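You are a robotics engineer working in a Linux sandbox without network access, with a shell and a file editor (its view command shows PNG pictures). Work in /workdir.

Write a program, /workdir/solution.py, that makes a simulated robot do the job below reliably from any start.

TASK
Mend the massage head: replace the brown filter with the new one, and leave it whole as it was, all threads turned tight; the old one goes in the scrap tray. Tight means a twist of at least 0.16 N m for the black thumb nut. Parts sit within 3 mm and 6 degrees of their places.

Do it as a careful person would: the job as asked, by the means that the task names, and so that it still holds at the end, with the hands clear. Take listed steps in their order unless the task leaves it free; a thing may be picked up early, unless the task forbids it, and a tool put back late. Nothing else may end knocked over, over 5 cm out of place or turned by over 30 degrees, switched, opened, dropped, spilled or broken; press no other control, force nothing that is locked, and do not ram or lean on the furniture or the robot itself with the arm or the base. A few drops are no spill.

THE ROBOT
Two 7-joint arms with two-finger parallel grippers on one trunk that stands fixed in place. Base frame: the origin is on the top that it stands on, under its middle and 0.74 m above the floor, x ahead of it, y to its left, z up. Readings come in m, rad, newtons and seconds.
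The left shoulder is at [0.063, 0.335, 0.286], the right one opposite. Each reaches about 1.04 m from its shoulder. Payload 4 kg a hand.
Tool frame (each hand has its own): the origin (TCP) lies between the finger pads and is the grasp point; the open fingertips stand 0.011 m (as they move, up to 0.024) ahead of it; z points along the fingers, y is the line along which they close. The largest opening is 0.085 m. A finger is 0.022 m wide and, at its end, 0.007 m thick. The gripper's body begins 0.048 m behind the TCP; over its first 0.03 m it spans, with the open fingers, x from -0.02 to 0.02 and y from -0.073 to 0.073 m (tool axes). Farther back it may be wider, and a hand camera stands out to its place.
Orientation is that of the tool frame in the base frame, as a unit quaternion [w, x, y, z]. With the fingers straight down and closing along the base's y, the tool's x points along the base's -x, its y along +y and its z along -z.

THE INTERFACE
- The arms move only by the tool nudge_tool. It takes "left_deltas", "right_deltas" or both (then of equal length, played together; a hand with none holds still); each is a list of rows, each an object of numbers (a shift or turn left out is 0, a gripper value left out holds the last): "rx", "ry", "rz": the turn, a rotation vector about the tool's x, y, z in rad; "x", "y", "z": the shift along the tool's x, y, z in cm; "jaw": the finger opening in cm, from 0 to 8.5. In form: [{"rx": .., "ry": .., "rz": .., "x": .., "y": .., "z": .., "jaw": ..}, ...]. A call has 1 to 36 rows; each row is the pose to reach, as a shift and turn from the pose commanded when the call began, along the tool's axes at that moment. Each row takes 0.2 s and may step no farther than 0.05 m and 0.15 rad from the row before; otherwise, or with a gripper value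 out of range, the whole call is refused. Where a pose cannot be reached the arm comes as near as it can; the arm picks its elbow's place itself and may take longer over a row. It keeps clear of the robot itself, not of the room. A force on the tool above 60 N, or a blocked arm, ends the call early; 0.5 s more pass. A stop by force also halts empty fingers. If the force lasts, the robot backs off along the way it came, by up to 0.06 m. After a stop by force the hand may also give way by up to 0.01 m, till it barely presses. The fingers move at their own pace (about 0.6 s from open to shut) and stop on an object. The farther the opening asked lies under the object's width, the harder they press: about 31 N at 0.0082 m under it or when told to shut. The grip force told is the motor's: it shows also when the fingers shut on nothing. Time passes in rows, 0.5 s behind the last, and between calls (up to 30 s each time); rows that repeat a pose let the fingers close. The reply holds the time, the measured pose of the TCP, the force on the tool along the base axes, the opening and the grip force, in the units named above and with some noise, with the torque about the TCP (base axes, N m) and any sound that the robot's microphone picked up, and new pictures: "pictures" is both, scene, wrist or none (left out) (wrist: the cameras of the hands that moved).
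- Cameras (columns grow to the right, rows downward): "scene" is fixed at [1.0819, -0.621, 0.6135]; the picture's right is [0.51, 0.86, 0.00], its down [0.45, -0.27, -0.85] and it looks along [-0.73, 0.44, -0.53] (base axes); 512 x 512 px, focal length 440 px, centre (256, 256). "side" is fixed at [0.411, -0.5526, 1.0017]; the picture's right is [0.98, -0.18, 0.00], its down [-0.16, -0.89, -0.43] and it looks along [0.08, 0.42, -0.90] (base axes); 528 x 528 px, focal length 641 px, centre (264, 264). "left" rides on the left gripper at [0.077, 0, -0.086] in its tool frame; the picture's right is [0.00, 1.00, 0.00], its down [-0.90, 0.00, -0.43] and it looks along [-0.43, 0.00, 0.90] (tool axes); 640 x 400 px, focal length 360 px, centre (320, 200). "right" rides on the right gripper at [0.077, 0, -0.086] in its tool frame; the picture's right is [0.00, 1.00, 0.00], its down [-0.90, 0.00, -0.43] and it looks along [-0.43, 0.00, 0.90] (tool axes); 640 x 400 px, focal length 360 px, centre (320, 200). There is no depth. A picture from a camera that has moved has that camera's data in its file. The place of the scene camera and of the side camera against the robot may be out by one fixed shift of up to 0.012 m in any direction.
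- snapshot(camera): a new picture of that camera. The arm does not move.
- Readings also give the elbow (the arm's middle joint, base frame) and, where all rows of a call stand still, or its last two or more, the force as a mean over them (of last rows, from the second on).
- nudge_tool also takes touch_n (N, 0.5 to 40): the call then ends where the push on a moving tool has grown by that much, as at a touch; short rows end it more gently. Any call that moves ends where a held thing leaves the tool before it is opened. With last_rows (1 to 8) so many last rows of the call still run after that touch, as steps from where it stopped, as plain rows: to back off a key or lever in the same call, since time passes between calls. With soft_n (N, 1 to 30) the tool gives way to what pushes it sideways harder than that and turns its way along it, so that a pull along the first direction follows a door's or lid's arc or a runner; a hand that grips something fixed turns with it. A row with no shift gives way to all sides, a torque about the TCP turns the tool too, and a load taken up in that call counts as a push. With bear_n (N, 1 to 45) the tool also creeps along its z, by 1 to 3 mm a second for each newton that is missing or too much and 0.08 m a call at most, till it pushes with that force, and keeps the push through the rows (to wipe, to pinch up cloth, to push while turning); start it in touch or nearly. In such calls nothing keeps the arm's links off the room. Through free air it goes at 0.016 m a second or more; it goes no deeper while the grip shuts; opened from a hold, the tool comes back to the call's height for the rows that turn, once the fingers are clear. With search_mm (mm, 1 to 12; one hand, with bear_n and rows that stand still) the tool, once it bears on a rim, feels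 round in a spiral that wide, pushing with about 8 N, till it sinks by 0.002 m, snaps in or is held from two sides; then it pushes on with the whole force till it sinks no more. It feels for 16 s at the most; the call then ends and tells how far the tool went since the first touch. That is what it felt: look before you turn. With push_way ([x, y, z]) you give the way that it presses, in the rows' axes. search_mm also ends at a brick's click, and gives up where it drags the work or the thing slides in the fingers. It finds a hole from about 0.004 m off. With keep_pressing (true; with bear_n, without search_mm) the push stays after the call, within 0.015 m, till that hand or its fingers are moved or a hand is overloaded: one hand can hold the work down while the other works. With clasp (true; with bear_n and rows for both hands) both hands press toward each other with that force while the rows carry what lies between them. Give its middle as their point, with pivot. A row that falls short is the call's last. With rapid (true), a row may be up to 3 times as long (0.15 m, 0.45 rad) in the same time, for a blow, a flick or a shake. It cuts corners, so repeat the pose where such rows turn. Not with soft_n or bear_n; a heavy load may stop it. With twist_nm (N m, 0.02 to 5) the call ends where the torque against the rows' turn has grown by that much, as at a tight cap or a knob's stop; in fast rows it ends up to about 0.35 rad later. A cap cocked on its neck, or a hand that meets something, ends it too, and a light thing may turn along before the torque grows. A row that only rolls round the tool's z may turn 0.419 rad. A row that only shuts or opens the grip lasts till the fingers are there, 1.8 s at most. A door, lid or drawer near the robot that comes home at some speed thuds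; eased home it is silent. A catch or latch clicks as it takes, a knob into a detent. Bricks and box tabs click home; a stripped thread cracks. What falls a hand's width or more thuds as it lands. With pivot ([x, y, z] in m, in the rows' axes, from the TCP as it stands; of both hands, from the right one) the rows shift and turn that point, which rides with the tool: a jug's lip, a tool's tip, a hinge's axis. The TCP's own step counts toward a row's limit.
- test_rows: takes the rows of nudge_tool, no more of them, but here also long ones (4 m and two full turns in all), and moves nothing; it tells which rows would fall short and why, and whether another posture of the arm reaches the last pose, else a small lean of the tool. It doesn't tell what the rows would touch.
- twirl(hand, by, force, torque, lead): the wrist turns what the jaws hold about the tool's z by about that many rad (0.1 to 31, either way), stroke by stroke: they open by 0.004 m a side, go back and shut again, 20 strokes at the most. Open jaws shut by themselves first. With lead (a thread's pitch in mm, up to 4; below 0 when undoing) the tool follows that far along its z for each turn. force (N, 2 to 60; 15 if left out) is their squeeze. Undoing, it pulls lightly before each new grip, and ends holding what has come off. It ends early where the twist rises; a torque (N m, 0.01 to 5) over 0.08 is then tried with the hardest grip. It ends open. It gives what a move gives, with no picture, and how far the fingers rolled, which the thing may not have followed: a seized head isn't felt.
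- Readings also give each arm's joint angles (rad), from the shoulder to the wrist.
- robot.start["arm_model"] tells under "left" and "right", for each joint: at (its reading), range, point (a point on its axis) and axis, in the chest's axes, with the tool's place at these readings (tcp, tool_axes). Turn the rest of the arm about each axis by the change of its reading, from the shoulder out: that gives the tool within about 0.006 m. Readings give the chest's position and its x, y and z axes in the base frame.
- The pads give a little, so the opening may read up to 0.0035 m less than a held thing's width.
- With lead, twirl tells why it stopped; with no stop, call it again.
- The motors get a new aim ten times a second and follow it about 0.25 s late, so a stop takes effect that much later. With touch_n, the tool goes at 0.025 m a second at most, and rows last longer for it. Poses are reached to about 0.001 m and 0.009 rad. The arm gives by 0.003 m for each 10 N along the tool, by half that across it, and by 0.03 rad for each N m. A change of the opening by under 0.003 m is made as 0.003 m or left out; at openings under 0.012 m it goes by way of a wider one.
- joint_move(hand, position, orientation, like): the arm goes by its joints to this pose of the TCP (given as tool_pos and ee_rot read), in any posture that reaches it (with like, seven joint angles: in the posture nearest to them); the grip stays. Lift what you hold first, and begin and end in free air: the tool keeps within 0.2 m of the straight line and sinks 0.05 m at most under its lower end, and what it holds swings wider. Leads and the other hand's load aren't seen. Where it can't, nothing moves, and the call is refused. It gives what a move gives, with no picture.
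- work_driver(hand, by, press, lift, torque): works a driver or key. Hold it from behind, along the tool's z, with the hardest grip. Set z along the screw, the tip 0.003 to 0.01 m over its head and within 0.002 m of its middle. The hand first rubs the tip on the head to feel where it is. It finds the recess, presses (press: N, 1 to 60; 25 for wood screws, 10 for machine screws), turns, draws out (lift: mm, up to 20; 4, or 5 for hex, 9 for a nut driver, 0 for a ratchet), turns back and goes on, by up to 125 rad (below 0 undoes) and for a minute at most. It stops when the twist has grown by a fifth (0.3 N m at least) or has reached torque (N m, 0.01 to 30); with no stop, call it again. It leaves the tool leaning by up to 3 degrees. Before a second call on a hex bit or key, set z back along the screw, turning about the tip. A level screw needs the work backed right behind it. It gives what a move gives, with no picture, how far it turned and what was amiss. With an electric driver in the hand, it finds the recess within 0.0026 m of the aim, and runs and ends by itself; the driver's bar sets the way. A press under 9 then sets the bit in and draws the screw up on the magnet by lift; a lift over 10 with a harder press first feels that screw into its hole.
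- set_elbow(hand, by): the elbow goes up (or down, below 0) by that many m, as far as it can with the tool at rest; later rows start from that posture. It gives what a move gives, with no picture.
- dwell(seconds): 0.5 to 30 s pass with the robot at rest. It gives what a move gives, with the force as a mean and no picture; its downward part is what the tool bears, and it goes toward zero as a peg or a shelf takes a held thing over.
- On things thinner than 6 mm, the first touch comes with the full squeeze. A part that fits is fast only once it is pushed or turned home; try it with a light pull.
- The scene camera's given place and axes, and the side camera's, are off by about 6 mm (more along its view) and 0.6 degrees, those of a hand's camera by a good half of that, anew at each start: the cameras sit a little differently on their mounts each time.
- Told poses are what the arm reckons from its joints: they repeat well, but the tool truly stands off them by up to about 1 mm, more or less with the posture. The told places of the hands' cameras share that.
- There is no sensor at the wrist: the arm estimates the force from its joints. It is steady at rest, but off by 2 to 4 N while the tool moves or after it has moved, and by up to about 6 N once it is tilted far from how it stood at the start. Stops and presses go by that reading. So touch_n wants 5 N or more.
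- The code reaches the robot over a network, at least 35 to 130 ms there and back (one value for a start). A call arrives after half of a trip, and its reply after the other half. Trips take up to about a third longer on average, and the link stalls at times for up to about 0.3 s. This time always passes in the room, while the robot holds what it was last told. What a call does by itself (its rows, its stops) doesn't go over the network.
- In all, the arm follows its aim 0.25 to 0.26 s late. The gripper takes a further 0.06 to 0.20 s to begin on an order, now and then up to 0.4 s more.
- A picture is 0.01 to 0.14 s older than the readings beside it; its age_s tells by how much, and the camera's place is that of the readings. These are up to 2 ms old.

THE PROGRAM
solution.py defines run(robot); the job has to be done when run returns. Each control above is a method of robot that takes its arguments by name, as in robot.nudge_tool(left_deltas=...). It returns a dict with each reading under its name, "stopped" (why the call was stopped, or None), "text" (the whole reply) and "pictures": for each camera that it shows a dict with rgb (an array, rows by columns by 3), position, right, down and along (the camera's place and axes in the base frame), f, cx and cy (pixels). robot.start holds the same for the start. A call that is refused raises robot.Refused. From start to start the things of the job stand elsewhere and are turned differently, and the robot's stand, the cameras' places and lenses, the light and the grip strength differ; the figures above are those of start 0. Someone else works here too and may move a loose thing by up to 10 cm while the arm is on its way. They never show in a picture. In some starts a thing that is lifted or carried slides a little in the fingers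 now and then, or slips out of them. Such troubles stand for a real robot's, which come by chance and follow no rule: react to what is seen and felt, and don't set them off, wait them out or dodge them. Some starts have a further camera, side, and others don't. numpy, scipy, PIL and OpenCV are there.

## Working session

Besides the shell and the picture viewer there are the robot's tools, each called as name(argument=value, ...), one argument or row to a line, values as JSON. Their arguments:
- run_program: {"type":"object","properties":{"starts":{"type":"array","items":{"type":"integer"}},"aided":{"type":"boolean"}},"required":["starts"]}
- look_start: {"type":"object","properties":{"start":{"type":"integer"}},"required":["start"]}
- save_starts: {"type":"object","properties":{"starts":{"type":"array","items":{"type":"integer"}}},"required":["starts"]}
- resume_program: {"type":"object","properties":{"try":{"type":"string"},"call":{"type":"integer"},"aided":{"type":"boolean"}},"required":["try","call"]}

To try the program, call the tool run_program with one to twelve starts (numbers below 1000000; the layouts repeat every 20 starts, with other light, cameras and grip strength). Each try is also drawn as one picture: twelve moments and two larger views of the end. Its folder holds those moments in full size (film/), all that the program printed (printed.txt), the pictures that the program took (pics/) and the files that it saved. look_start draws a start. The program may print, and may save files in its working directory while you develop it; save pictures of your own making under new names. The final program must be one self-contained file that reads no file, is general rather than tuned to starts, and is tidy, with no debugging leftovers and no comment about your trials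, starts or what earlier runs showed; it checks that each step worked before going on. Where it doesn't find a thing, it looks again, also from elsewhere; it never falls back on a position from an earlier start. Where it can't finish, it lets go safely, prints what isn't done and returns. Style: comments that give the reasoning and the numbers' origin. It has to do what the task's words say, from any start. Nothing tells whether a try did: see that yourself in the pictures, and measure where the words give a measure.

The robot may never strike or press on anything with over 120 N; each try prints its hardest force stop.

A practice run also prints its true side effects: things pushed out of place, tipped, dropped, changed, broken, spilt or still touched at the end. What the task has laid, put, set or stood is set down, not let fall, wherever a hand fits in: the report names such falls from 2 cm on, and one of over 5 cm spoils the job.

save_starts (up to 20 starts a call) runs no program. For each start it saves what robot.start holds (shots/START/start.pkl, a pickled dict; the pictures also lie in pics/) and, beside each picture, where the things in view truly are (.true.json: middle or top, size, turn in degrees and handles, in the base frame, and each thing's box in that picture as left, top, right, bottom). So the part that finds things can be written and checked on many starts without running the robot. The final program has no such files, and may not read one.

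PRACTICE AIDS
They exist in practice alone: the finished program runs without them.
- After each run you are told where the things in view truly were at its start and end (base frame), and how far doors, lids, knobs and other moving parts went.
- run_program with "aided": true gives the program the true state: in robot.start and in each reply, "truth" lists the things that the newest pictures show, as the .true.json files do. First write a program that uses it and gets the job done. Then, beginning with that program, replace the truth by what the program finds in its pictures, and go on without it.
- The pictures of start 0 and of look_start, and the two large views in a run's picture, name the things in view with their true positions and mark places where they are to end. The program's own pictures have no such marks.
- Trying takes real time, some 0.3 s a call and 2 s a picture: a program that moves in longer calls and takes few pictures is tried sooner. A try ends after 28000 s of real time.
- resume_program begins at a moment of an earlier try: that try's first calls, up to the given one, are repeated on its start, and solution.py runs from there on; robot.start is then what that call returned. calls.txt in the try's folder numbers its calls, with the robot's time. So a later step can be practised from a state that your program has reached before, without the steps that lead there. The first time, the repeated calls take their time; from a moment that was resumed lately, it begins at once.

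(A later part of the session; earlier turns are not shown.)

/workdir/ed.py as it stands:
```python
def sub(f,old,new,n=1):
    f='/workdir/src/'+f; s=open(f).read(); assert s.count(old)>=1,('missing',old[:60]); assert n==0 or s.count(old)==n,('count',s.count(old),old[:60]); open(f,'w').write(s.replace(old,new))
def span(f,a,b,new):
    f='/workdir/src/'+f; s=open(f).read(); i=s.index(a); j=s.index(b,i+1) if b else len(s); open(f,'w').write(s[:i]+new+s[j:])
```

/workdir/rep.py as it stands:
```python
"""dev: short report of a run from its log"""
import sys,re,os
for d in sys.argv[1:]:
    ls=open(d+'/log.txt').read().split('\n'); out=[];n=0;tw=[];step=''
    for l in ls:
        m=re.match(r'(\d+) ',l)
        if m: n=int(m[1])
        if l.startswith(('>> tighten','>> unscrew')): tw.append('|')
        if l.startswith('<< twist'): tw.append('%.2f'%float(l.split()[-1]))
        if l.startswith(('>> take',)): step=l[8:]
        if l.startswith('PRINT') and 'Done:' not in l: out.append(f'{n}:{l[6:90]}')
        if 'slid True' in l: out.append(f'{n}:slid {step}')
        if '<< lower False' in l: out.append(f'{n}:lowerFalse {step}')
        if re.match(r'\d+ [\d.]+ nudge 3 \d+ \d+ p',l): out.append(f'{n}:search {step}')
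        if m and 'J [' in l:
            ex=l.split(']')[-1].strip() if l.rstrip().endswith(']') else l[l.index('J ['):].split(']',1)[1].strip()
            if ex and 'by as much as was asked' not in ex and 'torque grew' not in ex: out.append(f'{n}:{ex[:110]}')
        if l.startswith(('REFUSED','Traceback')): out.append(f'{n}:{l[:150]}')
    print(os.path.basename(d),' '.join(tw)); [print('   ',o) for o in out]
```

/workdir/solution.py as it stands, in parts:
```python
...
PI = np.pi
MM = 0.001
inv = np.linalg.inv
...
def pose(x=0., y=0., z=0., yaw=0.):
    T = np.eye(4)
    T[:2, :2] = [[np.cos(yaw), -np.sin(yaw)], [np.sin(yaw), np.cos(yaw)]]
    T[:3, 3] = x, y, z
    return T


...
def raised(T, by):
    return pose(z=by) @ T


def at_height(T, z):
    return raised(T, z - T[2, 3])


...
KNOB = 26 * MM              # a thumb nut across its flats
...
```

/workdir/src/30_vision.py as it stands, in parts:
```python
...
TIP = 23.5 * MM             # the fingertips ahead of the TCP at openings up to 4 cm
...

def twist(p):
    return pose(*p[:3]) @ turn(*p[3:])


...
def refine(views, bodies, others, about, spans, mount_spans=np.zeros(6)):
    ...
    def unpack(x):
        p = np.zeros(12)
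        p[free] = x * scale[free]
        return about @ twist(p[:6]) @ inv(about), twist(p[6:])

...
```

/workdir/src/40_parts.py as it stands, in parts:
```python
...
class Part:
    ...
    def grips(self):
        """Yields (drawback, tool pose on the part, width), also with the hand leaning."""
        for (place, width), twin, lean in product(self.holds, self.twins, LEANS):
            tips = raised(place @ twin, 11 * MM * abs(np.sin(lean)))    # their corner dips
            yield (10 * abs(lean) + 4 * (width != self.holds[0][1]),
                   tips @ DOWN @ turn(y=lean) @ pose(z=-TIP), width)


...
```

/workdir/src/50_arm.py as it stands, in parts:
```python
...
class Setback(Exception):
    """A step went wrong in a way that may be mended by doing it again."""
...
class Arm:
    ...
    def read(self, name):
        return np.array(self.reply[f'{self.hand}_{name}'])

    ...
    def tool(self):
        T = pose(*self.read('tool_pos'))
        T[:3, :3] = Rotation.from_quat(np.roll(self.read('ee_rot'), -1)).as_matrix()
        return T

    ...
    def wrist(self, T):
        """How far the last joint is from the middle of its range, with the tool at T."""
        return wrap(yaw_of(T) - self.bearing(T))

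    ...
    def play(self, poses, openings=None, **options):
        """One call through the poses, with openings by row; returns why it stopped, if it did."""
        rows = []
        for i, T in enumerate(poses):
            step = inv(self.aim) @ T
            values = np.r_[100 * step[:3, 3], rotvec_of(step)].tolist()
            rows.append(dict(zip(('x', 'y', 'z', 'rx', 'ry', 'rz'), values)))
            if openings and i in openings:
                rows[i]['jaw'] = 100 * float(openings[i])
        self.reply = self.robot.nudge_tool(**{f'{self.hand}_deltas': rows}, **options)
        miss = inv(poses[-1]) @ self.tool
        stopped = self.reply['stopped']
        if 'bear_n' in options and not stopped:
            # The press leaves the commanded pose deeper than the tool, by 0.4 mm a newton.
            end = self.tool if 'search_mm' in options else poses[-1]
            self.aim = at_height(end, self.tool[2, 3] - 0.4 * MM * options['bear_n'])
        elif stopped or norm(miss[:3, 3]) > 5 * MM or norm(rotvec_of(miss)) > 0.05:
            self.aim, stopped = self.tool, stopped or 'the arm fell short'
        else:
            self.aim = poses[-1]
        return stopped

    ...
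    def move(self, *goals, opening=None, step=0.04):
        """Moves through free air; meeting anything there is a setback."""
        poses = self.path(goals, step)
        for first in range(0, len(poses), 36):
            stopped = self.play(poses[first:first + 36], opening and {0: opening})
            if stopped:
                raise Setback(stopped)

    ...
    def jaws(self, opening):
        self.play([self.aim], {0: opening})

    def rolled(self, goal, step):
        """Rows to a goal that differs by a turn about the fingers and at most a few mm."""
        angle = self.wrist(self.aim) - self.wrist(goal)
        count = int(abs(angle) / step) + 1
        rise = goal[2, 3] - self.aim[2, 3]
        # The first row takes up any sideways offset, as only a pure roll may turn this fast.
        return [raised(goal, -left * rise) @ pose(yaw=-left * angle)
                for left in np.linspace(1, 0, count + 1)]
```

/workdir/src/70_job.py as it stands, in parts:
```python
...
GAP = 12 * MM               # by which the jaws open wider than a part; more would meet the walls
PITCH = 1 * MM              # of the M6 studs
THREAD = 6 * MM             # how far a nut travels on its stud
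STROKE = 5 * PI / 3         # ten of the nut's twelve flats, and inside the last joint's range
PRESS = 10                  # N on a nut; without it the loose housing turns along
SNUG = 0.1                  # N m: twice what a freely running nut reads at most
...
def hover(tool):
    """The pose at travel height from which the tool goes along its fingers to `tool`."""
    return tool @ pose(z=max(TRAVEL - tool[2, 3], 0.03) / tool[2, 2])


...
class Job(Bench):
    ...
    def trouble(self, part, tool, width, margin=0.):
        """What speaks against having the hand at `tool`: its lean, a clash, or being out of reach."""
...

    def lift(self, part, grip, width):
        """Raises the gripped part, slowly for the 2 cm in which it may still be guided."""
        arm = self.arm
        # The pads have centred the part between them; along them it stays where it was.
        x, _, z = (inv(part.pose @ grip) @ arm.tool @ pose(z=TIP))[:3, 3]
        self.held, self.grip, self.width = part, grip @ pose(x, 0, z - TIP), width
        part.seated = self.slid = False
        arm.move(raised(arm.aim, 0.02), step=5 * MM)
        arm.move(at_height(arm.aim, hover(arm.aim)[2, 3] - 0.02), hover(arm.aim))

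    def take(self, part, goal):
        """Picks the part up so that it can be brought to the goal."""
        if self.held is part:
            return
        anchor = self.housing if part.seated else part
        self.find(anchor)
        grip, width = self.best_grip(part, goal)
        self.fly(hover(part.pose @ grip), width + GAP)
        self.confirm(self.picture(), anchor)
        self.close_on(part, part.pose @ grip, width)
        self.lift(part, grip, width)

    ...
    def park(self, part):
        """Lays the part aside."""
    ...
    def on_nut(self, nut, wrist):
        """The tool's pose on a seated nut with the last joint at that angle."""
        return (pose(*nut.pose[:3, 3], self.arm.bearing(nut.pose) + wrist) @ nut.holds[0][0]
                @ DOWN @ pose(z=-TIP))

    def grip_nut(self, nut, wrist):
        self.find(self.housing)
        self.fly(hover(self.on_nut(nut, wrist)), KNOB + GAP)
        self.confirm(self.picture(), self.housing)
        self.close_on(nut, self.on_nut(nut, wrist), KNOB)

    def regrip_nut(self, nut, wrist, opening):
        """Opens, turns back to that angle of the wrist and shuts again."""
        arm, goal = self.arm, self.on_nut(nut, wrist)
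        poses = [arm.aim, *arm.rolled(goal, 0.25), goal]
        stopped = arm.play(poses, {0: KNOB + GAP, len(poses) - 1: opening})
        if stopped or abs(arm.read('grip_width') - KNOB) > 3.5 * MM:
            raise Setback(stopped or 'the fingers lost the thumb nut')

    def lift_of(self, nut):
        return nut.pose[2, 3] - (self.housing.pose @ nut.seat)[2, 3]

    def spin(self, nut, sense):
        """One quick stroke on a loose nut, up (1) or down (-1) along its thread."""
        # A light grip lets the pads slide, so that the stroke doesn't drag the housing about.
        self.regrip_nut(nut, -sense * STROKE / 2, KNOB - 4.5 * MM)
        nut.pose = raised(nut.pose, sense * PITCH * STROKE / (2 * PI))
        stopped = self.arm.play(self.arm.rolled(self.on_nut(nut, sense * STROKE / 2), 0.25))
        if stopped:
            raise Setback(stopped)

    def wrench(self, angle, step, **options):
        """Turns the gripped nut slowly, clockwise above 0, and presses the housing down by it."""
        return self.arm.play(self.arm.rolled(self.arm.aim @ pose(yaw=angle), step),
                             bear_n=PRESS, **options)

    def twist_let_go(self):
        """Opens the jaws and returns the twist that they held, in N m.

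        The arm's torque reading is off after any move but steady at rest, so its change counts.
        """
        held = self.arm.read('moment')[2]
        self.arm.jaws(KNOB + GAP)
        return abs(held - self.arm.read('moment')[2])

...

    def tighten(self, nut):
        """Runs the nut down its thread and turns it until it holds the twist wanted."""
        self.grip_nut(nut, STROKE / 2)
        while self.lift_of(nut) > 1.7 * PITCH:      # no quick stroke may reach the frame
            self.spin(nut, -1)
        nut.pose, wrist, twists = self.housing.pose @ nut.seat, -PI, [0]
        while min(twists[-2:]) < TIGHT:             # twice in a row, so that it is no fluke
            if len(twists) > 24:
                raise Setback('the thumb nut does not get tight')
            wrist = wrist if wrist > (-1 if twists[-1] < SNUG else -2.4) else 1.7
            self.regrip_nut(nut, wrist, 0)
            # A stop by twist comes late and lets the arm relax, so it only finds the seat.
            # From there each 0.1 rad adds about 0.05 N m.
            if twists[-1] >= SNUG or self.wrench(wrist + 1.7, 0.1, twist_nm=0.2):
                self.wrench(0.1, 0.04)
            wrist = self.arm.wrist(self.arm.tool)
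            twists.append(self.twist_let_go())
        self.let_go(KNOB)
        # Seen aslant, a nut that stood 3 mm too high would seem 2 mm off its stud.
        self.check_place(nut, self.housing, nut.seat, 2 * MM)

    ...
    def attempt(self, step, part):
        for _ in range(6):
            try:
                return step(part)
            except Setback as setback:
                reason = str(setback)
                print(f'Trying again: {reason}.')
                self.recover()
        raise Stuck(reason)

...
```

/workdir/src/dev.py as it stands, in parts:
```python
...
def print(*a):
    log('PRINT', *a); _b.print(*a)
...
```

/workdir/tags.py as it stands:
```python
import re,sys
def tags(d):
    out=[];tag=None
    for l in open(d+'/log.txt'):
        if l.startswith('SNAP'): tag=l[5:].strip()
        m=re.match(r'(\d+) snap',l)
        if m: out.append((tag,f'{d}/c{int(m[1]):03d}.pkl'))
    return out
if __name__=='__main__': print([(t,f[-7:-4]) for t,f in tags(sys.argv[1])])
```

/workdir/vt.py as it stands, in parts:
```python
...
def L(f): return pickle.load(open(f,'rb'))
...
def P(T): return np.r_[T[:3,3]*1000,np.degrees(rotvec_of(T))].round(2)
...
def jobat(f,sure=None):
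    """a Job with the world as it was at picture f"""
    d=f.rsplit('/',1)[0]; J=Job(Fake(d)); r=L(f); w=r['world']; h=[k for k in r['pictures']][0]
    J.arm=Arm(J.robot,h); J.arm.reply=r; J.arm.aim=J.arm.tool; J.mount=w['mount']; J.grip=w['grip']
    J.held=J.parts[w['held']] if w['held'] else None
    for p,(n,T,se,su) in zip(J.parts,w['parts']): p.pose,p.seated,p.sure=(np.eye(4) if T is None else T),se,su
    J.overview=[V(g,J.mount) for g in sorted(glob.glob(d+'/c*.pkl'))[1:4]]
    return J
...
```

```bash
cd /workdir && ./ll runs/017_start42 146 167 120 | grep -v "^>>"; grep "T new" runs/017_start42/log.txt | head -8; ./ll runs/017_start42 241 251 330| grep -v "^>>"; grep -A12 "^24[3-8] " runs/017_start42/log.txt | grep "T black\|T mass" | head -8; grep "T black" runs/017_start58/log.txt
```

```text
147 385.1 6 p [0.1738 -0.1404 0.1359] F [-0.9 0.0 1.1] Mz -0.15 w 0.0853 0.0 j7 0.94
149 388.6 14 p [0.1786 -0.1417 0.1364] F [-1.4 -0.1 1.1] Mz -0.16 w 0.0853 0.0 j7 -0.47
 FIT new filter [143.6 -170 0 9.1 0.] 0.74 moved [-2.5 -0.7 0 -1.3 0.]
 FIT new filter [140.9 -169.1 0 10.8 0.] 0.55 moved [-5 0.7 0 0.4 0.]
<< examine True [146.2 -167 7.9 11.5 7.8]
151 391.7 9 p [0.188 -0.1553 0.1362] F [0.2 0.1 -1.5] Mz -0.07 w 0.0405 0.1 j7 -0.56
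 FIT new filter [148.1 -167 8.2 11.6 7.8] 0.8 moved [1.9 -0.3 0 0.1 0.]
153 393.0 3 p [0.1898 -0.1552 0.1363] F [-2.0 -0.8 -2.1] Mz -0.18 w 0.0405 0.1 j7 -0.56
154 394.0 2 p [0.1644 -0.1616 0.0757] F [-0.9 -1.0 0.9] Mz -0.03 w 0.0405 0.1 j7 -0.62
155 396.1 8 6 p [0.1539 -0.1646 0.0471] F [0.0 -1.1 0.6] Mz -0.17 w 0.0405 0.1 j7 -0.64
156 397.1 1 p [0.1539 -0.1644 0.048] F [-0.5 0.0 0.9] Mz -0.21 w 0.028 34.9 j7 -0.64
157 398.6 5 p [0.1537 -0.1642 0.0679] F [-0.5 -0.2 -0.1] Mz -0.26 w 0.028 34.8 j7 -0.63
158 399.8 3 p [0.182 -0.157 0.1365] F [-2.0 0.3 0.0] Mz 0.0 w 0.028 35.1 j7 -0.56
<< spot [215.9 -110.5 8 -2.4 0.]
159 402.0 8 p [0.278 -0.1131 0.1358] F [-1.1 0.9 0.1] Mz -0.08 w 0.028 34.5 j7 -0.59
 FIT new filter [265.8 -112.7 97.5 -2.6 0.2] 0.64 moved [-0.7 -0.1 0.4 -0.1 0.1]
 FIT new filter [263.6 -112.2 95.3 -2.9 2.9] 0.93 moved [-3 0.3 -1.8 -0.4 3.1]
<< slid True
161 404.1 3 p [0.2887 -0.1137 0.1356] F [-1.8 -0.5 1.2] Mz -0.09 w 0.028 34.4 j7 -0.56
162 405.0 2 p [0.2477 -0.1118 0.0738] F [-0.5 0.9 2.2] Mz -0.01 w 0.028 34.4 j7 -0.56
163 407.6 10 6 p [0.2351 -0.1117 0.0476] F [1.0 0.1 2.1] Mz -0.05 w 0.028 34.7 j7 -0.56 stopped in row 10 (right hand): 
<< lower True
164 408.8 1 p [0.2351 -0.1118 0.0475] F [1.1 0.2 1.0] Mz -0.05 w 0.0396 0.1 j7 -0.56
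165 410.5 6 p [0.2923 -0.1139 0.1357] F [-1.7 0.6 -0.5] Mz -0.16 w 0.04 0.0 j7 -0.55
 FIT new filter [220.9 -111 8 -1.8 0.] 0.89 moved [2.3 -0.1 0 0.5 0.]
167 415.2 18 p [0.2212 -0.1104 0.1356] F [0.0 -0.2 -0.2] Mz -0.19 w 0.0237 0.1 j7 0.24
 FIT new filter [220.3 -110.8 8 -2.1 0.] 0.98 moved [-0.5 0.1 0 -0.3 0.]
      T new filter (0.145, -0.168, 0.018) 12.0 9
   FIT new filter [ 134.5 -167.2   -1.5   14.7    0. ] 0.6 moved [-16.9   5.3  -1.5  -0.3   0. ] cpu 0.03
   FIT new filter [ 376.2 -204.6   12.4   50.6    0. ] 0.31 moved [-11.5 -12.8   4.4  -4.4   0. ] cpu 0.05
   FIT new filter [ 142.5 -167.3    3.4   11.9    0. ] 0.76 moved [-7.5 -0.6  3.4  1.9  0. ] cpu 0.03
   FIT new filter [ 391.5 -203.1   21.7   65.4    0. ] 0.25 moved [ -9.3 -33.8  13.7   0.4   0. ] cpu 0.03
   FIT new filter [ 658.5 -182.2    2.5  142.2    0. ] 0.12 moved [ 16.7 -15.   -5.5 -12.8   0. ] cpu 0.06
   FIT new filter [ 393.7 -184.1    4.5  137.4    0. ] 0.2 moved [-0.1 12.2 -3.5  2.4  0. ] cpu 0.03
   FIT new filter [ 653.3 -132.8    3.1   86.     0. ] 0.28 moved [ -8.8 -15.4  -4.9  -9.    0. ] cpu 0.06
241 530.9 10 p [0.3335 -0.2433 0.135] F [-0.5 1.7 -0.1] Mz -0.2 w 0.0265 34.7 j7 0.6
 FIT thumb nut [332.8 -243.2 105.3 38.9 0.2] 0.95 moved [-0.1 0.6 0 -0 0.]
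 FIT thumb nut [332.6 -243.7 104.7 38.9 0.3] 0.96 moved [-0.5 0.3 -0.6 0 0.2]
<< slid False
 FIT massage head [402 -232.8 8 8.6 0.] 0.73 moved [-0.7 0 0 -0.1 0.]
 FIT massage head [402 -232.8 8 8.5 0.] 0.73 moved [0 -0 0 -0 0.]
 FIT massage head [402 -232.8 8 8.5 0.] 0.73 moved [0 -0 0 -0 0.]
243 533.5 3 p [0.3335 -0.2433 0.1349] F [-0.6 1.6 -0.1] Mz -0.21 w 0.0265 34.9 j7 0.6
244 535.0 5 6 p [0.3328 -0.2434 0.1164] F [-0.2 -0.5 1.1] Mz 0.0 w 0.0265 34.6 j7 0.54
245 536.0 2 6 p [0.3336 -0.2435 0.11] F [-0.3 -1.4 -0.3] Mz 0.06 w 0.0265 35.2 j7 0.51
246 537.1 5 6 p [0.3336 -0.2434 0.107] F [-1.2 -0.4 2.5] Mz -0.17 w 0.0265 34.3 j7 0.5 stopped in row 3 (right hand): touch
247 538.1 4 6 p [0.3336 -0.2434 0.1068] F [-0.7 0.2 -0.3] Mz 0.02 w 0.0265 35.0 j7 0.5 stopped in row 2 (right hand): touch
248 545.7 3 10 4 p [0.3314 -0.2414 0.0993] F [-0.5 -2.1 -1.1] Mz -0.16 w 0.0265 34.7 j7 0.45 the right tool went since the first touch: [-0.002 0.002 -0.0009] stopped in row 3 (right hand): it sank and bears again or is held from two sides; the commanded pose is now the measured one
<< lower True
249 546.7 1 p [0.3314 -0.2413 0.0993] F [0.1 -1.8 -0.1] Mz -0.08 w 0.0379 0.0 j7 0.45
250 547.8 3 p [0.3306 -0.2414 0.1354] F [1.0 1.6 -2.2] Mz -0.1 w 0.0379 0.0 j7 0.56
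 FIT massage head [399.8 -232.2 8 7.9 0.] 0.73 moved [-2.1 1 0 -0.6 0.]
 FIT massage head [399.9 -232.2 8 7.9 0.] 0.73 moved [0 -0 0 -0 0.]
 FIT massage head [399.9 -232.2 8 7.9 0.] 0.73 moved [0 -0 0 -0 0.]
 FIT thumb nut [330.6 -241.7 71 38.6 0.] 0.94 moved [-0.8 2.6 0 -0 0.]
      T black thumb nut (0.333, -0.244, 0.097) 168.0 0
      T black thumb nut (0.333, -0.244, 0.091) 167.0 0
      T black thumb nut (0.334, -0.244, 0.087) 167.0 0
      T black thumb nut (0.333, -0.244, 0.087) 167.0 0
      T massage head (0.398, -0.219, 0.043) 8.0 0
      T black thumb nut (0.331, -0.242, 0.081) 169.0 0
   FIT massage head [ 399.8 -232.2    8.     7.9    0. ] 0.73 moved [-2.1  1.   0.  -0.6  0. ] cpu 0.78
   FIT massage head [ 399.9 -232.2    8.     7.9    0. ] 0.73 moved [ 0. -0.  0. -0.  0.] cpu 0.14
      T black thumb nut (0.51, -0.218, 0.075) -6.0 0
      T black thumb nut (0.649, -0.232, 0.075) -6.0 0
      T black thumb nut (0.511, -0.216, 0.075) -6.0 0
      T black thumb nut (0.65, -0.231, 0.075) 61.0 0
```

```bash
cd /workdir && ./ll runs/017_start42 269 283 100 | grep -v "^>>\|^<<"; ./ll runs/017_start42 320 350 100 | grep -v "^>>\|^<<"; grep -n "T black\|^[0-9]* [0-9.]* nudge [0-9]* 10" runs/017_start42/log.txt | tail -45 | sed -E 's/.*T black thumb nut \(.*, (.*)\) (.*) .*/\2/; s/^[0-9]*:([0-9]*) .*/[\1]/' | tr '\n' ' '
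```

```text
269 628.1 21 p [0.3302 -0.2428 0.0958] F [-1.2 0.3 0.7] Mz -0.09 w 0.0267 34.7 j7 1.15
270 629.6 35 10 0.2 p [0.3302 -0.2428 0.0957] F [-1.1 -0.2 0.6] Mz -0.28 w 0.0267 35.0 j7 0.97 stopp
271 631.0 4 10 p [0.3302 -0.2427 0.0957] F [-4.3 0.4 9.5] Mz -0.03 w 0.0267 35.1 j7 0.89
272 633.1 1 p [0.3302 -0.2428 0.0945] F [-1.4 0.3 1.0] Mz -0.07 w 0.0377 0.0 j7 0.89
273 635.0 4 p [0.3302 -0.2419 0.0943] F [-1.6 0.4 1.1] Mz -0.07 w 0.0267 34.8 j7 0.88
274 643.9 32 10 0.2 p [0.3305 -0.2429 0.0938] F [-2.8 -3.5 10.1] Mz -0.18 w 0.0267 35.1 j7 -1.45
275 645.3 1 p [0.3304 -0.2429 0.0937] F [-0.9 0.3 0.8] Mz -0.15 w 0.0384 0.1 j7 -1.45
276 649.9 17 p [0.3301 -0.242 0.0954] F [0.8 -0.7 0.6] Mz -0.14 w 0.0256 34.8 j7 1.18
277 658.6 35 10 0.2 p [0.3309 -0.2427 0.0949] F [-2.4 0.5 -0.1] Mz -0.23 w 0.0256 35.8 j7 -1.13 stop
278 659.9 4 10 p [0.3309 -0.2427 0.0948] F [-2.8 -0.5 12.5] Mz 0.35 w 0.0256 35.1 j7 -1.19
279 661.3 1 p [0.3308 -0.2427 0.0947] F [-0.6 1.1 1.6] Mz 0.04 w 0.0379 0.0 j7 -1.19
280 663.1 4 p [0.3307 -0.2428 0.0947] F [2.1 0.4 0.7] Mz -0.27 w 0.0256 34.6 j7 -1.19
281 664.5 4 10 p [0.3306 -0.2428 0.0946] F [-2.1 -0.6 11.4] Mz 0.33 w 0.0256 34.5 j7 -1.25
282 665.9 1 p [0.3305 -0.2428 0.0946] F [-2.6 0.7 1.4] Mz 0.05 w 0.0377 0.1 j7 -1.25
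283 666.6 1 p [0.3306 -0.2428 0.0946] F [-2.6 0.7 1.4] Mz 0.04 w 0.0377 0.1 j7 -1.25
320 770.4 21 p [0.4688 -0.224 0.0951] F [0.4 1.2 -1.0] Mz -0.18 w 0.0267 35.0 j7 1.35
321 771.7 36 10 0.2 p [0.4687 -0.224 0.0947] F [0.4 -0.2 0.0] Mz -0.06 w 0.0267 34.7 j7 1.23 stopped
322 773.0 4 10 p [0.4685 -0.2237 0.0947] F [-3.3 -0.5 8.5] Mz -0.26 w 0.0267 35.1 j7 1.15
323 774.6 1 p [0.4685 -0.2238 0.0948] F [-0.3 1.3 -0.3] Mz -0.26 w 0.0384 0.1 j7 1.15
324 776.3 4 p [0.4685 -0.2232 0.095] F [-2.6 -1.0 -0.5] Mz -0.24 w 0.0267 34.9 j7 1.16
325 780.6 33 10 0.2 p [0.4686 -0.2232 0.0943] F [-0.8 0.5 0.9] Mz -0.07 w 0.0267 34.7 j7 0.52 stoppe
326 782.0 4 10 p [0.4686 -0.2232 0.0942] F [-2.6 0.0 9.8] Mz -0.18 w 0.0267 34.7 j7 0.44
327 783.4 1 p [0.4687 -0.2232 0.0942] F [0.7 -0.2 1.5] Mz -0.21 w 0.0384 0.1 j7 0.44
328 785.2 4 p [0.4691 -0.223 0.0949] F [-1.5 0.6 -0.1] Mz -0.27 w 0.0267 35.4 j7 0.44
329 786.3 24 10 0.2 p [0.4691 -0.2231 0.0947] F [0.0 -1.8 0.3] Mz -0.21 w 0.0267 34.5 j7 0.39 stoppe
330 787.7 4 10 p [0.4692 -0.223 0.0946] F [-2.6 -0.5 11.5] Mz -0.08 w 0.0267 35.1 j7 0.31
331 789.0 1 p [0.4692 -0.2231 0.0946] F [0.8 -0.9 0.5] Mz -0.09 w 0.0384 0.1 j7 0.31
332 790.7 4 p [0.4687 -0.2235 0.0938] F [-2.2 1.9 -0.8] Mz -0.2 w 0.0267 34.5 j7 0.32
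333 791.9 22 10 0.2 p [0.4688 -0.2235 0.0938] F [-2.5 -0.9 -0.8] Mz -0.11 w 0.0267 34.7 j7 0.26 stop
334 793.2 4 10 p [0.4688 -0.2234 0.0937] F [-4.7 -1.1 11.4] Mz -0.14 w 0.0267 34.6 j7 0.19
335 794.6 1 p [0.4688 -0.2234 0.0937] F [-1.2 -0.3 0.5] Mz -0.19 w 0.0384 0.0 j7 0.19
336 796.2 4 p [0.4699 -0.2233 0.0934] F [-3.4 0.4 0.6] Mz -0.21 w 0.0267 35.0 j7 0.19
337 802.9 21 10 0.2 p [0.47 -0.2236 0.093] F [-4.0 1.9 10.5] Mz -0.22 w 0.0267 35.0 j7 -1.32
338 804.3 1 p [0.4699 -0.2237 0.093] F [-1.2 1.4 -0.6] Mz -0.22 w 0.0384 0.1 j7 -1.32
339 809.3 17 p [0.47 -0.2242 0.0939] F [0.9 -0.2 -2.5] Mz -0.01 w 0.026 34.8 j7 1.33
340 816.8 36 10 0.2 p [0.4698 -0.2236 0.0929] F [1.9 0.0 0.6] Mz -0.39 w 0.0256 34.4 j7 -1.14 stoppe
341 818.1 4 10 p [0.4699 -0.2236 0.0928] F [-2.7 -0.2 11.5] Mz 0.26 w 0.0256 34.5 j7 -1.2
342 819.5 1 p [0.4697 -0.2236 0.0927] F [-0.1 0.6 0.7] Mz -0.11 w 0.0384 0.1 j7 -1.2
343 821.4 4 p [0.4694 -0.2234 0.0936] F [0.6 0.4 2.0] Mz -0.29 w 0.0256 35.1 j7 -1.19
344 822.8 4 10 p [0.4695 -0.2234 0.0932] F [-1.1 -0.8 9.6] Mz 0.38 w 0.026 34.7 j7 -1.27
345 824.2 1 p [0.4695 -0.2234 0.0933] F [-0.2 0.2 0.2] Mz -0.04 w 0.0377 0.1 j7 -1.27
346 824.9 1 p [0.4695 -0.2234 0.0933] F [-0.2 0.2 0.2] Mz -0.04 w 0.0377 0.0 j7 -1.27
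347 826.1 3 p [0.4689 -0.2237 0.1346] F [-1.3 1.3 -1.0] Mz -0.18 w 0.0377 0.1 j7 -1.32
 FIT massage head [400.3 -232.9 8 7.3 0.] 0.79 moved [0.3 0.2 0 -0.3 0.]
 FIT thumb nut [469.9 -223.5 65 7.3 0.] 0.93 moved [0.2 0.4 0 -0 0.]
349 829.7 7 p [0.4174 -0.3005 0.2712] F [-0.8 0.2 -3.1] Mz -0.32 w 0.0848 0.0 j7 -1.28
PRINT Done: the new filter is in both nuts are tight and the old filter is in the tray.
cpu 46.322686226 wall 1836.6239817142487
151.0 130.0 130.0 130.0 130.0 150.0 130.0 130.0 -170.0 -170.0 -109.0 -49.0 -49.0 10.0 71.0 71.0 131.0 130.0 [321] 122.0 [322] 117.0 [325] 70.0 [326] 65.0 [329] 61.0 [330] 55.0 150.0 [333] 51.0 [334] 46.0 46.0 [337] 149.0 -64.0 [340] 113.0 [341] 108.0 [344] 105.0 
```

```bash
cd /workdir && cat > tmp/e.py <<'EOF'
from ed import *
span('50_arm.py','    def rolled(',None,'''    def rolled(self, goal, step, rise=0.):
        """Rows to a goal that differs by a turn about the fingers, over which the tool rises."""
        angle = self.wrist(self.aim) - self.wrist(goal)
        count = int(abs(angle) / step) + 1
        # The first row takes up any other offset, as only a plain roll may turn this fast.
        return [raised(goal, -left * rise) @ pose(yaw=-left * angle)
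                for left in np.linspace(1, 0, count + 1)]


''')
sub('50_arm.py','by 0.4 mm a newton.','by some 0.4 mm a newton.')
span('70_job.py','    def lift(','    def take(','''    def lift(self, part, grip, width):
        """Raises the gripped part, slowly for the 2 cm in which it may still be guided."""
        arm, start, force = self.arm, self.arm.aim, self.arm.read('force')[2]
        # The pads have centred the part between them; along them it stays where it was.
        x, _, z = (inv(part.pose @ grip) @ arm.tool @ pose(z=TIP))[:3, 3]
        arm.move(raised(start, 6 * MM), step=3 * MM)
        # A part that drags the head along pulls with 8 N; a free one reads 3 N at most.
        if force - arm.read('force')[2] > 5.5:
            arm.move(start, step=3 * MM)
            raise Setback(f'the {part.name} does not come free')
        self.held, self.grip, self.width = part, grip @ pose(x, 0, z - TIP), width
        part.seated = self.slid = False
        arm.move(raised(start, 0.02), step=5 * MM)
        arm.move(at_height(start, hover(start)[2, 3] - 0.01), hover(start), step=0.02)

''')
span('70_job.py','    def spin(','    def wrench(','''    def spin(self, nut, sense):
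        """One quick stroke on a loose nut, up (1) or down (-1) along its thread."""
        # A light grip lets the pads slide, so that the stroke doesn't drag the housing about.
        self.regrip_nut(nut, -sense * STROKE / 2, KNOB - 4.5 * MM)
        rise = sense * PITCH * STROKE / (2 * PI)
        nut.pose = raised(nut.pose, rise)
        stopped = self.arm.play(self.arm.rolled(self.on_nut(nut, sense * STROKE / 2), 0.25, rise))
        if stopped:
            raise Setback(stopped)

''')
span('70_job.py','''        held = self.arm.read('moment')[2]''','    def tighten(','''        arm, held = self.arm, self.arm.read('moment')[2]
        arm.jaws(KNOB + GAP)
        twist = abs(held - arm.read('moment')[2])
        # Only in free air does it show how deep the press has left the commanded pose.
        arm.move(raised(arm.aim, 7 * MM))
        arm.aim = at_height(arm.aim, arm.tool[2, 3])
        return twist

    def unscrew(self, nut):
        """Turns the nut off its stud and lays it aside."""
        if nut.seated:
            self.grip_nut(nut, -STROKE / 2)
            self.wrench(-0.6, 0.08)     # its clamping ends within 0.3 rad
            if self.twist_let_go() > SNUG:
                raise Setback('the thumb nut has not come loose')
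            self.spin(nut, 1)
            while self.lift_of(nut) < THREAD - PITCH / 2:
                self.spin(nut, 1)
            nut.pose = raised(self.housing.pose @ nut.seat, THREAD)
            self.regrip_nut(nut, -STROKE / 2, 0)
            self.arm.play(self.arm.rolled(self.on_nut(nut, 0), 0.25))
            self.lift(nut, inv(nut.pose) @ self.on_nut(nut, 0), KNOB)
        self.park(nut)

''')
sub('70_job.py','twist_nm=0.2)','twist_nm=0.24)')
sub('70_job.py','''            twists.append(self.twist_let_go())
''','''            # Fingers that have slid down onto the frame feel its friction as well.
            rubbing = self.arm.tool[2, 3] < self.on_nut(nut, 0)[2, 3] - 4 * MM
            twists.append(min(self.twist_let_go(), SNUG if rubbing else np.inf))
''')
sub('70_job.py','PRESS = 10  ','PRESS = 9   ')
sub('70_job.py','''            except Setback as setback:''','''            except (Setback, self.robot.Refused) as setback:''')
sub('30_vision.py','def twist(p):','def motion_of(p):')
sub('30_vision.py','about @ twist(p[:6]) @ inv(about), twist(p[6:])','about @ motion_of(p[:6]) @ inv(about), motion_of(p[6:])')
EOF
./py tmp/e.py; cat src/[1-7]0_*.py src/dev.py > solution.py; ./py -c "import solution"; python3 -m pyflakes --version; python3 -m pylint --version | head -1
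```

```text
python3.13: No module named pyflakes
python3.13: No module named pylint
```

run_program(
  starts=[44,47,58,53],
  aided=true,
)

```text
start 44: the program ran to its end; ended at 859 s after 356 calls; force stops 0; side effects: none; picture: runs/018_start44/film.png
truly, at the start (base frame, m): massage head middle [0.261, -0.1, 0.043], turned 83.0 degrees; new filter middle [0.172, -0.337, 0.019], turned 90.0 degrees; green roller middle [0.271, -0.125, 0.055], turned 83.0 degrees; green roller middle [0.277, -0.077, 0.055], turned 83.0 degrees; grey sealing frame middle [0.274, -0.101, 0.069], turned 83.0 degrees; black thumb nut middle [0.265, -0.171, 0.075], turned 83.0 degrees; black thumb nut middle [0.283, -0.032, 0.075], turned 83.0 degrees; brown filter middle [0.274, -0.101, 0.027], turned 83.0 degrees; scrap tray top [0.195, 0.09, 0.012], turned 90.0 degrees; service board middle [0.24, -0.1, 0.004], turned 90.0 degrees; scrap tray middle [0.195, 0.09, 0.019], turned 90.0 degrees
truly, at the end (base frame, m): massage head middle [0.259, -0.099, 0.043], turned 82.0 degrees; new filter middle [0.272, -0.1, 0.027], turned 82.0 degrees; green roller middle [0.268, -0.125, 0.054], turned 82.0 degrees; green roller middle [0.275, -0.077, 0.054], turned 82.0 degrees; grey sealing frame middle [0.271, -0.101, 0.069], turned 82.0 degrees; black thumb nut middle [0.262, -0.17, 0.075], turned -114.0 degrees; black thumb nut middle [0.282, -0.032, 0.075], turned -144.0 degrees; brown filter middle [0.197, 0.09, 0.023], turned 90.0 degrees; scrap tray top [0.195, 0.089, 0.012], turned 90.0 degrees; service board middle [0.24, -0.101, 0.004], turned 90.0 degrees; scrap tray middle [0.195, 0.089, 0.019], turned 90.0 degrees
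Done: the new filter is in, both nuts are tight and the old filter is in the tray.

start 47: the program ran to its end; ended at 739 s after 423 calls; force stops 0; side effects: none; picture: runs/018_start47/film.png
truly, at the start (base frame, m): massage head middle [0.277, -0.158, 0.043], turned 85.0 degrees; new filter middle [0.272, -0.345, 0.019], turned 17.0 degrees; green roller middle [0.288, -0.183, 0.055], turned 85.0 degrees; green roller middle [0.292, -0.136, 0.055], turned 85.0 degrees; grey sealing frame middle [0.29, -0.16, 0.069], turned 85.0 degrees; black thumb nut middle [0.284, -0.229, 0.075], turned 85.0 degrees; black thumb nut middle [0.296, -0.09, 0.075], turned 85.0 degrees; brown filter middle [0.29, -0.16, 0.027], turned 85.0 degrees; scrap tray top [0.224, 0.076, 0.012], turned 87.0 degrees; scrap tray middle [0.224, 0.076, 0.019], turned 87.0 degrees; service board middle [0.259, -0.116, 0.004], turned 87.0 degrees
truly, at the end (base frame, m): massage head middle [0.277, -0.158, 0.043], turned 85.0 degrees; new filter middle [0.325, -0.279, 0.019], turned -3.0 degrees; green roller middle [0.22, -0.268, 0.022], turned 87.0 degrees; green roller middle [0.206, -0.041, 0.022], turned 87.0 degrees; grey sealing frame middle [0.325, 0.021, 0.017], turned 87.0 degrees; black thumb nut middle [0.197, -0.194, 0.018], turned -118.0 degrees; black thumb nut middle [0.203, -0.11, 0.018], turned -150.0 degrees; brown filter middle [0.222, 0.075, 0.023], turned 85.0 degrees; scrap tray top [0.221, 0.077, 0.012], turned 85.0 degrees; service board middle [0.259, -0.116, 0.004], turned 87.0 degrees; scrap tray middle [0.221, 0.077, 0.019], turned 85.0 degrees
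Trying again: the fingers missed the new filter.
Trying again: the new filter cannot be gripped upright.
Trying again: stopped in row 3 (left hand): the held thing left the tool; the commanded pose is now the measured one.
Trying again: the new filter cannot be gripped upright.
Trying again: the new filter cannot be gripped upright.
Trying again: the new filter cannot be gripped upright.
Stopped: the new filter cannot be gripped upright. Not done: put in the new filter, put back a roller, put back a roller, put back the frame, put on a thumb nut, tighten a thumb nut, put on a thumb nut, tighten a thumb nut

start 58: the program ran to its end; ended at 774 s after 462 calls; force stops 0; side effects: none; picture: runs/018_start58/film.png
truly, at the start (base frame, m): massage head middle [0.581, -0.212, 0.043], turned -6.0 degrees; new filter middle [0.337, -0.155, 0.019], turned -24.0 degrees; green roller middle [0.555, -0.223, 0.055], turned -6.0 degrees; green roller middle [0.603, -0.227, 0.055], turned -6.0 degrees; grey sealing frame middle [0.579, -0.225, 0.069], turned -6.0 degrees; black thumb nut middle [0.51, -0.218, 0.075], turned -6.0 degrees; black thumb nut middle [0.649, -0.232, 0.075], turned -6.0 degrees; brown filter middle [0.579, -0.225, 0.027], turned -6.0 degrees; scrap tray top [0.757, -0.163, 0.012], turned -1.0 degrees; service leaflet middle [0.491, 0.285, 0.133], turned 0.0 degrees; service board middle [0.566, -0.204, 0.004], turned -1.0 degrees
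truly, at the end (base frame, m): massage head middle [0.58, -0.213, 0.043], turned -5.0 degrees; new filter middle [0.399, -0.114, 0.019], turned -2.0 degrees; green roller middle [0.71, -0.265, 0.022], turned -2.0 degrees; green roller middle [0.47, -0.151, 0.022], turned -1.0 degrees; grey sealing frame middle [0.395, -0.264, 0.017], turned -2.0 degrees; black thumb nut middle [0.537, -0.14, 0.018], turned 172.0 degrees; black thumb nut middle [0.63, -0.146, 0.018], turned 179.0 degrees; brown filter middle [0.757, -0.164, 0.023], turned 179.0 degrees; scrap tray top [0.757, -0.163, 0.012], turned -1.0 degrees; service board middle [0.566, -0.204, 0.004], turned -1.0 degrees; service leaflet middle [0.491, 0.285, 0.133], turned 0.0 degrees; scrap tray middle [0.757, -0.163, 0.019], turned -1.0 degrees
Trying again: the new filter cannot be gripped upright.
Trying again: the new filter cannot be gripped upright.
Trying again: the new filter cannot be gripped upright.
Trying again: the new filter cannot be gripped upright.
Trying again: the new filter cannot be gripped upright.
Trying again: the new filter cannot be gripped upright.
Stopped: the new filter cannot be gripped upright. Not done: put in the new filter, put back a roller, put back a roller, put back the frame, put on a thumb nut, tighten a thumb nut, put on a thumb nut, tighten a thumb nut

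start 53: the program ran to its end; ended at 936 s after 417 calls; force stops 0; side effects: none; picture: runs/018_start53/film.png
truly, at the start (base frame, m): massage head middle [0.386, 0.141, 0.043], turned 38.0 degrees; new filter middle [0.281, -0.006, 0.019], turned -70.0 degrees; green roller middle [0.375, 0.116, 0.055], turned 38.0 degrees; green roller middle [0.413, 0.146, 0.055], turned 38.0 degrees; grey sealing frame middle [0.394, 0.131, 0.069], turned 38.0 degrees; black thumb nut middle [0.339, 0.087, 0.075], turned 38.0 degrees; black thumb nut middle [0.449, 0.174, 0.075], turned 38.0 degrees; brown filter middle [0.394, 0.131, 0.027], turned 38.0 degrees; scrap tray top [0.525, 0.291, 0.012], turned 37.0 degrees; scrap tray middle [0.525, 0.291, 0.019], turned 37.0 degrees; service board middle [0.4, 0.141, 0.004], turned 37.0 degrees; purple towel middle [0.341, 0.786, 0.02], its own corners [[0.283, 0.736, 0.003], [0.382, 0.718, 0.007], [0.477, 0.813, 0.008], [0.232, 0.783, 0.009]], 29% lying open
truly, at the end (base frame, m): massage head middle [0.382, 0.139, 0.043], turned 37.0 degrees; new filter middle [0.389, 0.128, 0.027], turned -143.0 degrees; green roller middle [0.369, 0.115, 0.054], turned 37.0 degrees; green roller middle [0.408, 0.144, 0.054], turned 37.0 degrees; grey sealing frame middle [0.389, 0.129, 0.069], turned 37.0 degrees; black thumb nut middle [0.334, 0.087, 0.075], turned 149.0 degrees; black thumb nut middle [0.446, 0.171, 0.075], turned 147.0 degrees; brown filter middle [0.524, 0.291, 0.023], turned 35.0 degrees; scrap tray top [0.524, 0.292, 0.012], turned 36.0 degrees; service board middle [0.4, 0.141, 0.004], turned 37.0 degrees; scrap tray middle [0.524, 0.292, 0.019], turned 36.0 degrees
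Trying again: the fingers missed the thumb nut.
Done: the new filter is in, both nuts are tight and the old filter is in the tray.
```

```bash
cd /workdir; ./py rep.py runs/018* | awk '/slid new/{c++; if(c>4) next} {print}' | cut -c1-120; echo; ./ll runs/018_start58 143 182 100 | grep "FIT\|<<"; 
```

```text
018_start44 | 0.03 | 0.00 | 0.05 0.37 0.36 | 0.02 0.06 0.16 0.26 0.22
018_start47 | 0.03 | 0.03
    163:Trying again: the fingers missed the new filter.
    220:Trying again: the new filter cannot be gripped upright.
    262:stopped in row 3 (left hand): the held thing left the tool; the commanded pose is now the measured one
    262:Trying again: stopped in row 3 (left hand): the held thing left the tool; the comman
    321:Trying again: the new filter cannot be gripped upright.
    372:Trying again: the new filter cannot be gripped upright.
    423:Trying again: the new filter cannot be gripped upright.
    423:Stopped: the new filter cannot be gripped upright. Not done: put in the new filter, 
018_start53 | 0.03 | 0.03 | 0.01 0.26 0.37 | 0.10 0.02 0.03 0.12 0.20 0.35 0.41
    167:slid new filter
    169:slid new filter
    204:slid roller
    206:slid roller
    290:Trying again: the fingers missed the thumb nut.
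018_start58 | 0.04 | 0.02
    207:Trying again: the new filter cannot be gripped upright.
    258:Trying again: the new filter cannot be gripped upright.
    309:Trying again: the new filter cannot be gripped upright.
    360:Trying again: the new filter cannot be gripped upright.
    411:Trying again: the new filter cannot be gripped upright.
    462:Trying again: the new filter cannot be gripped upright.
    462:Stopped: the new filter cannot be gripped upright. Not done: put in the new filter, 

 FIT brown filter [753.6 -179.2 99.8 -1.6 0.3] 0.85 moved [-0.4 0.2 0 -0.1 0.]
 FIT brown filter [753.8 -178.8 98.8 -1.6 0.4] 0.85 moved [-0.1 0.7 -0.9 -0.1 0.5]
<< slid False
 FIT scrap tray [757 -164 8 -1.5 0.] 0.81 moved [1.5 0.1 0 -0.1 0.]
<< lower True
 FIT scrap tray [756.9 -165 8 -1.2 0.] 0.79 moved [-0.1 -0.9 0 0.3 0.]
 FIT brown filter [756.7 -165 12 -1.6 0.3] 0.8 moved [0.2 -0.1 -0 0 0.]
 FIT new filter [337.3 -155.1 6.9 156.1 0.] 0.81 moved [0.2 -0.8 -1.1 1.1 0.]
<< detect True [337.3 -155.1 8 156.1 0.]
 FIT new filter [337.3 -155.1 8 156.1 0.] 0.95 moved [0 0 0 -0 0.]
 FIT new filter [337.3 -156 8 156.1 0.] 0.81 moved [-0.3 0.8 0 -0 0.]
<< examine True [337.6 -155.7 8 156.1 0.]
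 FIT new filter [337.7 -155.9 8 156.1 0.] 0.95 moved [-0.2 0.2 0 0 0.]
<< spot [398.4 -117 8 178.6 0.]
 FIT new filter [398.1 -102.5 98.4 178.5 0.2] 0.86 moved [0.2 -0.1 -0 0.1 0.]
 FIT new filter [398.1 -103 98.2 178.4 1.5] 0.88 moved [0.2 0.4 -0.2 0 1.3]
<< slid False
<< lower True
 FIT new filter [398.5 -117.6 8 178.9 0.] 0.97 moved [-0.7 0 0 -0 0.]
 FIT new filter [398 -117.4 8 179 0.] 0.97 moved [0.5 -0.1 0 0.1 0.]
```

```bash
cd /workdir && cat > tmp/t.py <<'EOF'
from vt import *
for r,n in (('018_start58',190),('018_start47',200)):
    f=[g for g in sorted(glob.glob(f'runs/{r}/c*.pkl')) if int(g[-7:-4])>=n and not L(g)['world']['held']][0]
    J=jobat(f); p=J.new; goal=J.housing.pose@p.seat; print(f,P(p.pose))
    for cost,grip,w in p.grips():
        if cost<2:
            tool=p.pose@grip; print(round(cost,1),round(J.arm.wrist(tool),2),J.trouble(p,tool,w),[(round(J.arm.wrist(goal@t@grip),2),J.trouble(p,goal@t@grip,w)) for t in p.twins])
EOF
./py tmp/t.py | sed 's/np.float64//g'; ./ll runs/018_start47 150 164 100; ./ll runs/018_start47 255 275 100; grep -A14 "^25[89] \|^26[012] " runs/018_start47/log.txt | grep "T new"; grep -A3 "^15[0-9] \|^16[0-3] " runs/018_start47/log.txt | grep " T new"
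```

```text
runs/018_start58/c190.pkl [ 398.52 -116.29    8.     -0.     -0.    178.4 ]
0.0 -2.16 0.0 [((-1.85), (30.0)), ((1.29), (30.0))]
1.7 -2.17 1.7453292519943124 [((-1.86), (1.7453292519943124)), ((1.29), (1.7453292519943124))]
1.7 -2.15 1.7453292519943124 [((-1.85), (1.7453292519943124)), ((1.28), (1.7453292519943124))]
0.0 0.98 0.0 [((1.29), (30.0)), ((-1.85), (30.0))]
1.7 0.99 1.7453292519943124 [((1.29), (1.7453292519943124)), ((-1.86), (1.7453292519943124))]
1.7 0.97 1.7453292519943124 [((1.28), (1.7453292519943124)), ((-1.85), (1.7453292519943124))]
runs/018_start47/c203.pkl [ 325.32 -279.48    8.      0.     -0.     -3.03]
0.0 2.68 0.0 [((-2.1), (30.0)), ((1.05), (30.0))]
1.7 2.68 inf [((-2.1), (1.7453292519943253)), ((1.05), (1.7453292519943253))]
1.7 2.68 1.7453292519943253 [((-2.09), (1.7453292519943253)), ((1.04), (1.7453292519943253))]
0.0 -0.46 0.0 [((1.05), (30.0)), ((-2.1), (30.0))]
1.7 -0.47 1.7453292519943253 [((1.05), (1.7453292519943253)), ((-2.1), (1.7453292519943253))]
1.7 -0.46 inf [((1.04), (1.7453292519943253)), ((-2.09), (1.7453292519943253))]
150 402.4 12 p [0.279 -0.2863 0.2145] F [0.5 1.0 0.3] Mz -0.09 w 0.0851 0.0 j7 -1.85
>> detect new filter
 FIT new filter [270.2 -346.8 3.1 17.2 0.] 0.72 moved [-2.6 -2.3 -4.9 -2.8 0.]
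 FIT new filter [225 -264.9 6 61.5 0.] 0.09 moved [-15.9 -9.9 -2 1.5 0.]
 FIT new filter [250.9 -263.5 5 47 0.] 0.07 moved [-19.7 2.9 -3 17 0.]
 FIT new filter [214.1 -200.6 21.9 117.2 0.] 0.21 moved [6 -5.9 13.9 -2.8 0.]
<< detect True [270.2 -346.8 8 17.2 0.]
>> examine new filter
152 404.5 5 p [0.245 -0.3147 0.1349] F [-0.4 2.6 1.1] Mz -0.06 w 0.0851 0.0 j7 -1.9
154 407.4 11 p [0.2362 -0.3295 0.1348] F [-0.7 1.8 -0.3] Mz -0.08 w 0.0851 0.0 j7 -0.79
 FIT new filter [271.6 -345 8 17.4 0.] 0.8 moved [1.8 1.3 0 0.2 0.]
 FIT new filter [271.4 -345 8 17.4 0.] 0.97 moved [1.6 1.4 0 0.2 0.]
<< examine True [271.5 -345 8 17.4 0.]
156 410.8 9 p [0.2649 -0.3252 0.135] F [-0.8 1.8 0.0] Mz -0.07 w 0.0241 0.1 j7 -0.02
 FIT new filter [271.4 -345 8 17.4 0.] 0.97 moved [-0.1 0 0 -0 0.]
158 412.1 3 p [0.2648 -0.3252 0.1349] F [-0.9 1.8 0.1] Mz -0.07 w 0.0241 0.1 j7 -0.02
159 413.0 2 p [0.2682 -0.3358 0.0742] F [-0.4 0.7 -0.1] Mz -0.02 w 0.0241 0.1 j7 -0.02
160 415.2 8 6 p [0.2693 -0.3409 0.0444] F [-1.1 0.7 0.1] Mz 0.01 w 0.0241 0.1 j7 -0.02
161 416.2 1 p [0.2693 -0.3409 0.0444] F [-0.9 0.9 -0.1] Mz 0.0 w 0.0 31.8 j7 -0.02
162 417.3 1 p [0.2693 -0.3409 0.0443] F [-0.8 0.8 -0.2] Mz 0.0 w 0.0241 0.0 j7 -0.02
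163 419.3 6 p [0.2651 -0.3253 0.1348] F [-0.7 1.6 -1.8] Mz -0.09 w 0.0241 0.0 j7 -0.02
PRINT Trying again: the fingers missed the new filter.
>> seat new filter
>> take new filter
164 423.5 15 p [0.3041 -0.2906 0.2136] F [-2.1 0.6 -1.0] Mz -0.11 w 0.0851 0.1 j7 -1.46
>> detect new filter
 FIT new filter [215.6 -323.9 9.9 16.5 0.] 0.81 moved [-0.7 1.2 1.9 6.5 0.]
<< detect True [215.6 -323.9 8 16.5 0.]
>> examine new filter
255 537.5 3 p [0.3264 -0.2602 0.1349] F [0.3 1.5 -0.5] Mz -0.07 w 0.0234 0.1 j7 0.43
 FIT new filter [325 -279.4 8 -2.9 0.] 0.96 moved [-0 0.4 0 0.1 0.]
257 538.8 3 p [0.327 -0.2591 0.1346] F [-0.3 1.2 -0.4] Mz -0.05 w 0.0234 0.1 j7 0.43
258 539.7 2 p [0.3254 -0.2705 0.074] F [-0.6 1.0 -0.1] Mz 0.02 w 0.0234 0.1 j7 0.42
259 541.9 8 6 p [0.325 -0.2753 0.0437] F [-0.3 0.5 -0.5] Mz 0.09 w 0.0234 0.0 j7 0.42
260 542.9 1 p [0.3251 -0.2752 0.0437] F [-0.4 0.6 -0.4] Mz 0.09 w 0.0119 41.6 j7 0.42
261 543.8 2 p [0.3251 -0.275 0.0497] F [0.0 -0.3 -1.2] Mz -0.31 w 0.0119 42.3 j7 0.42
262 545.1 3 p [0.3249 -0.2749 0.0645] F [-0.2 0.5 -1.8] Mz -0.17 w 0.0 33.5 j7 0.42 stopped in row 3
PRINT Trying again: stopped in row 3 (left hand): the held thing left the tool; the commanded pose i
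263 546.1 1 p [0.3249 -0.2749 0.0644] F [-0.3 0.6 -1.9] Mz -0.17 w 0.0119 0.1 j7 0.42
264 548.3 8 p [0.3248 -0.2748 0.1353] F [-1.3 -1.1 -0.7] Mz -0.1 w 0.0119 0.0 j7 0.42
>> seat new filter
>> take new filter
265 551.9 12 p [0.2791 -0.2972 0.214] F [0.3 0.4 -0.7] Mz -0.23 w 0.0851 0.0 j7 1.41
>> detect new filter
 FIT new filter [325.7 -278.9 6.3 176.7 0.] 0.87 moved [-1 -0.3 -1.7 1.7 0.]
<< detect True [325.7 -278.9 8 176.7 0.]
>> examine new filter
267 553.8 5 p [0.323 -0.2796 0.1347] F [-0.4 1.6 0.1] Mz 0.04 w 0.0851 0.1 j7 1.45
269 557.3 14 p [0.3267 -0.2812 0.1352] F [-0.6 2.8 -0.6] Mz -0.14 w 0.0851 0.0 j7 -0.04
 FIT new filter [325.3 -279 8 176.9 0.] 0.95 moved [0.4 0.2 0 0.3 0.]
 FIT new filter [324.7 -279 8 176.7 0.] 0.92 moved [1 0.2 0 0.1 0.]
<< examine True [324.8 -279 8 176.9 0.]
271 560.3 7 p [0.3253 -0.2588 0.1349] F [-1.3 0.9 -0.7] Mz -0.04 w 0.0245 0.0 j7 0.41
 FIT new filter [324.6 -279.2 8 176.7 0.] 0.95 moved [0.1 0.2 0 -0.2 0.]
273 561.6 3 p [0.3254 -0.2589 0.1353] F [-1.5 0.8 -0.8] Mz -0.03 w 0.0245 0.2 j7 0.41
274 562.6 2 p [0.3254 -0.2703 0.0746] F [-0.8 1.3 0.2] Mz -0.21 w 0.0245 0.0 j7 0.4
275 564.8 8 6 p [0.3248 -0.2749 0.0443] F [-0.3 1.3 -0.1] Mz 0.11 w 0.0245 0.0 j7 0.39
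   FIT new filter [ 325.7 -278.9    6.3  176.7    0. ] 0.87 moved [-1.  -0.3 -1.7  1.7  0. ] cpu 0.07
      T new filter (0.247, -0.336, 0.019) 17.0 0
      T new filter (0.215, -0.324, 0.019) 17.0 0
```

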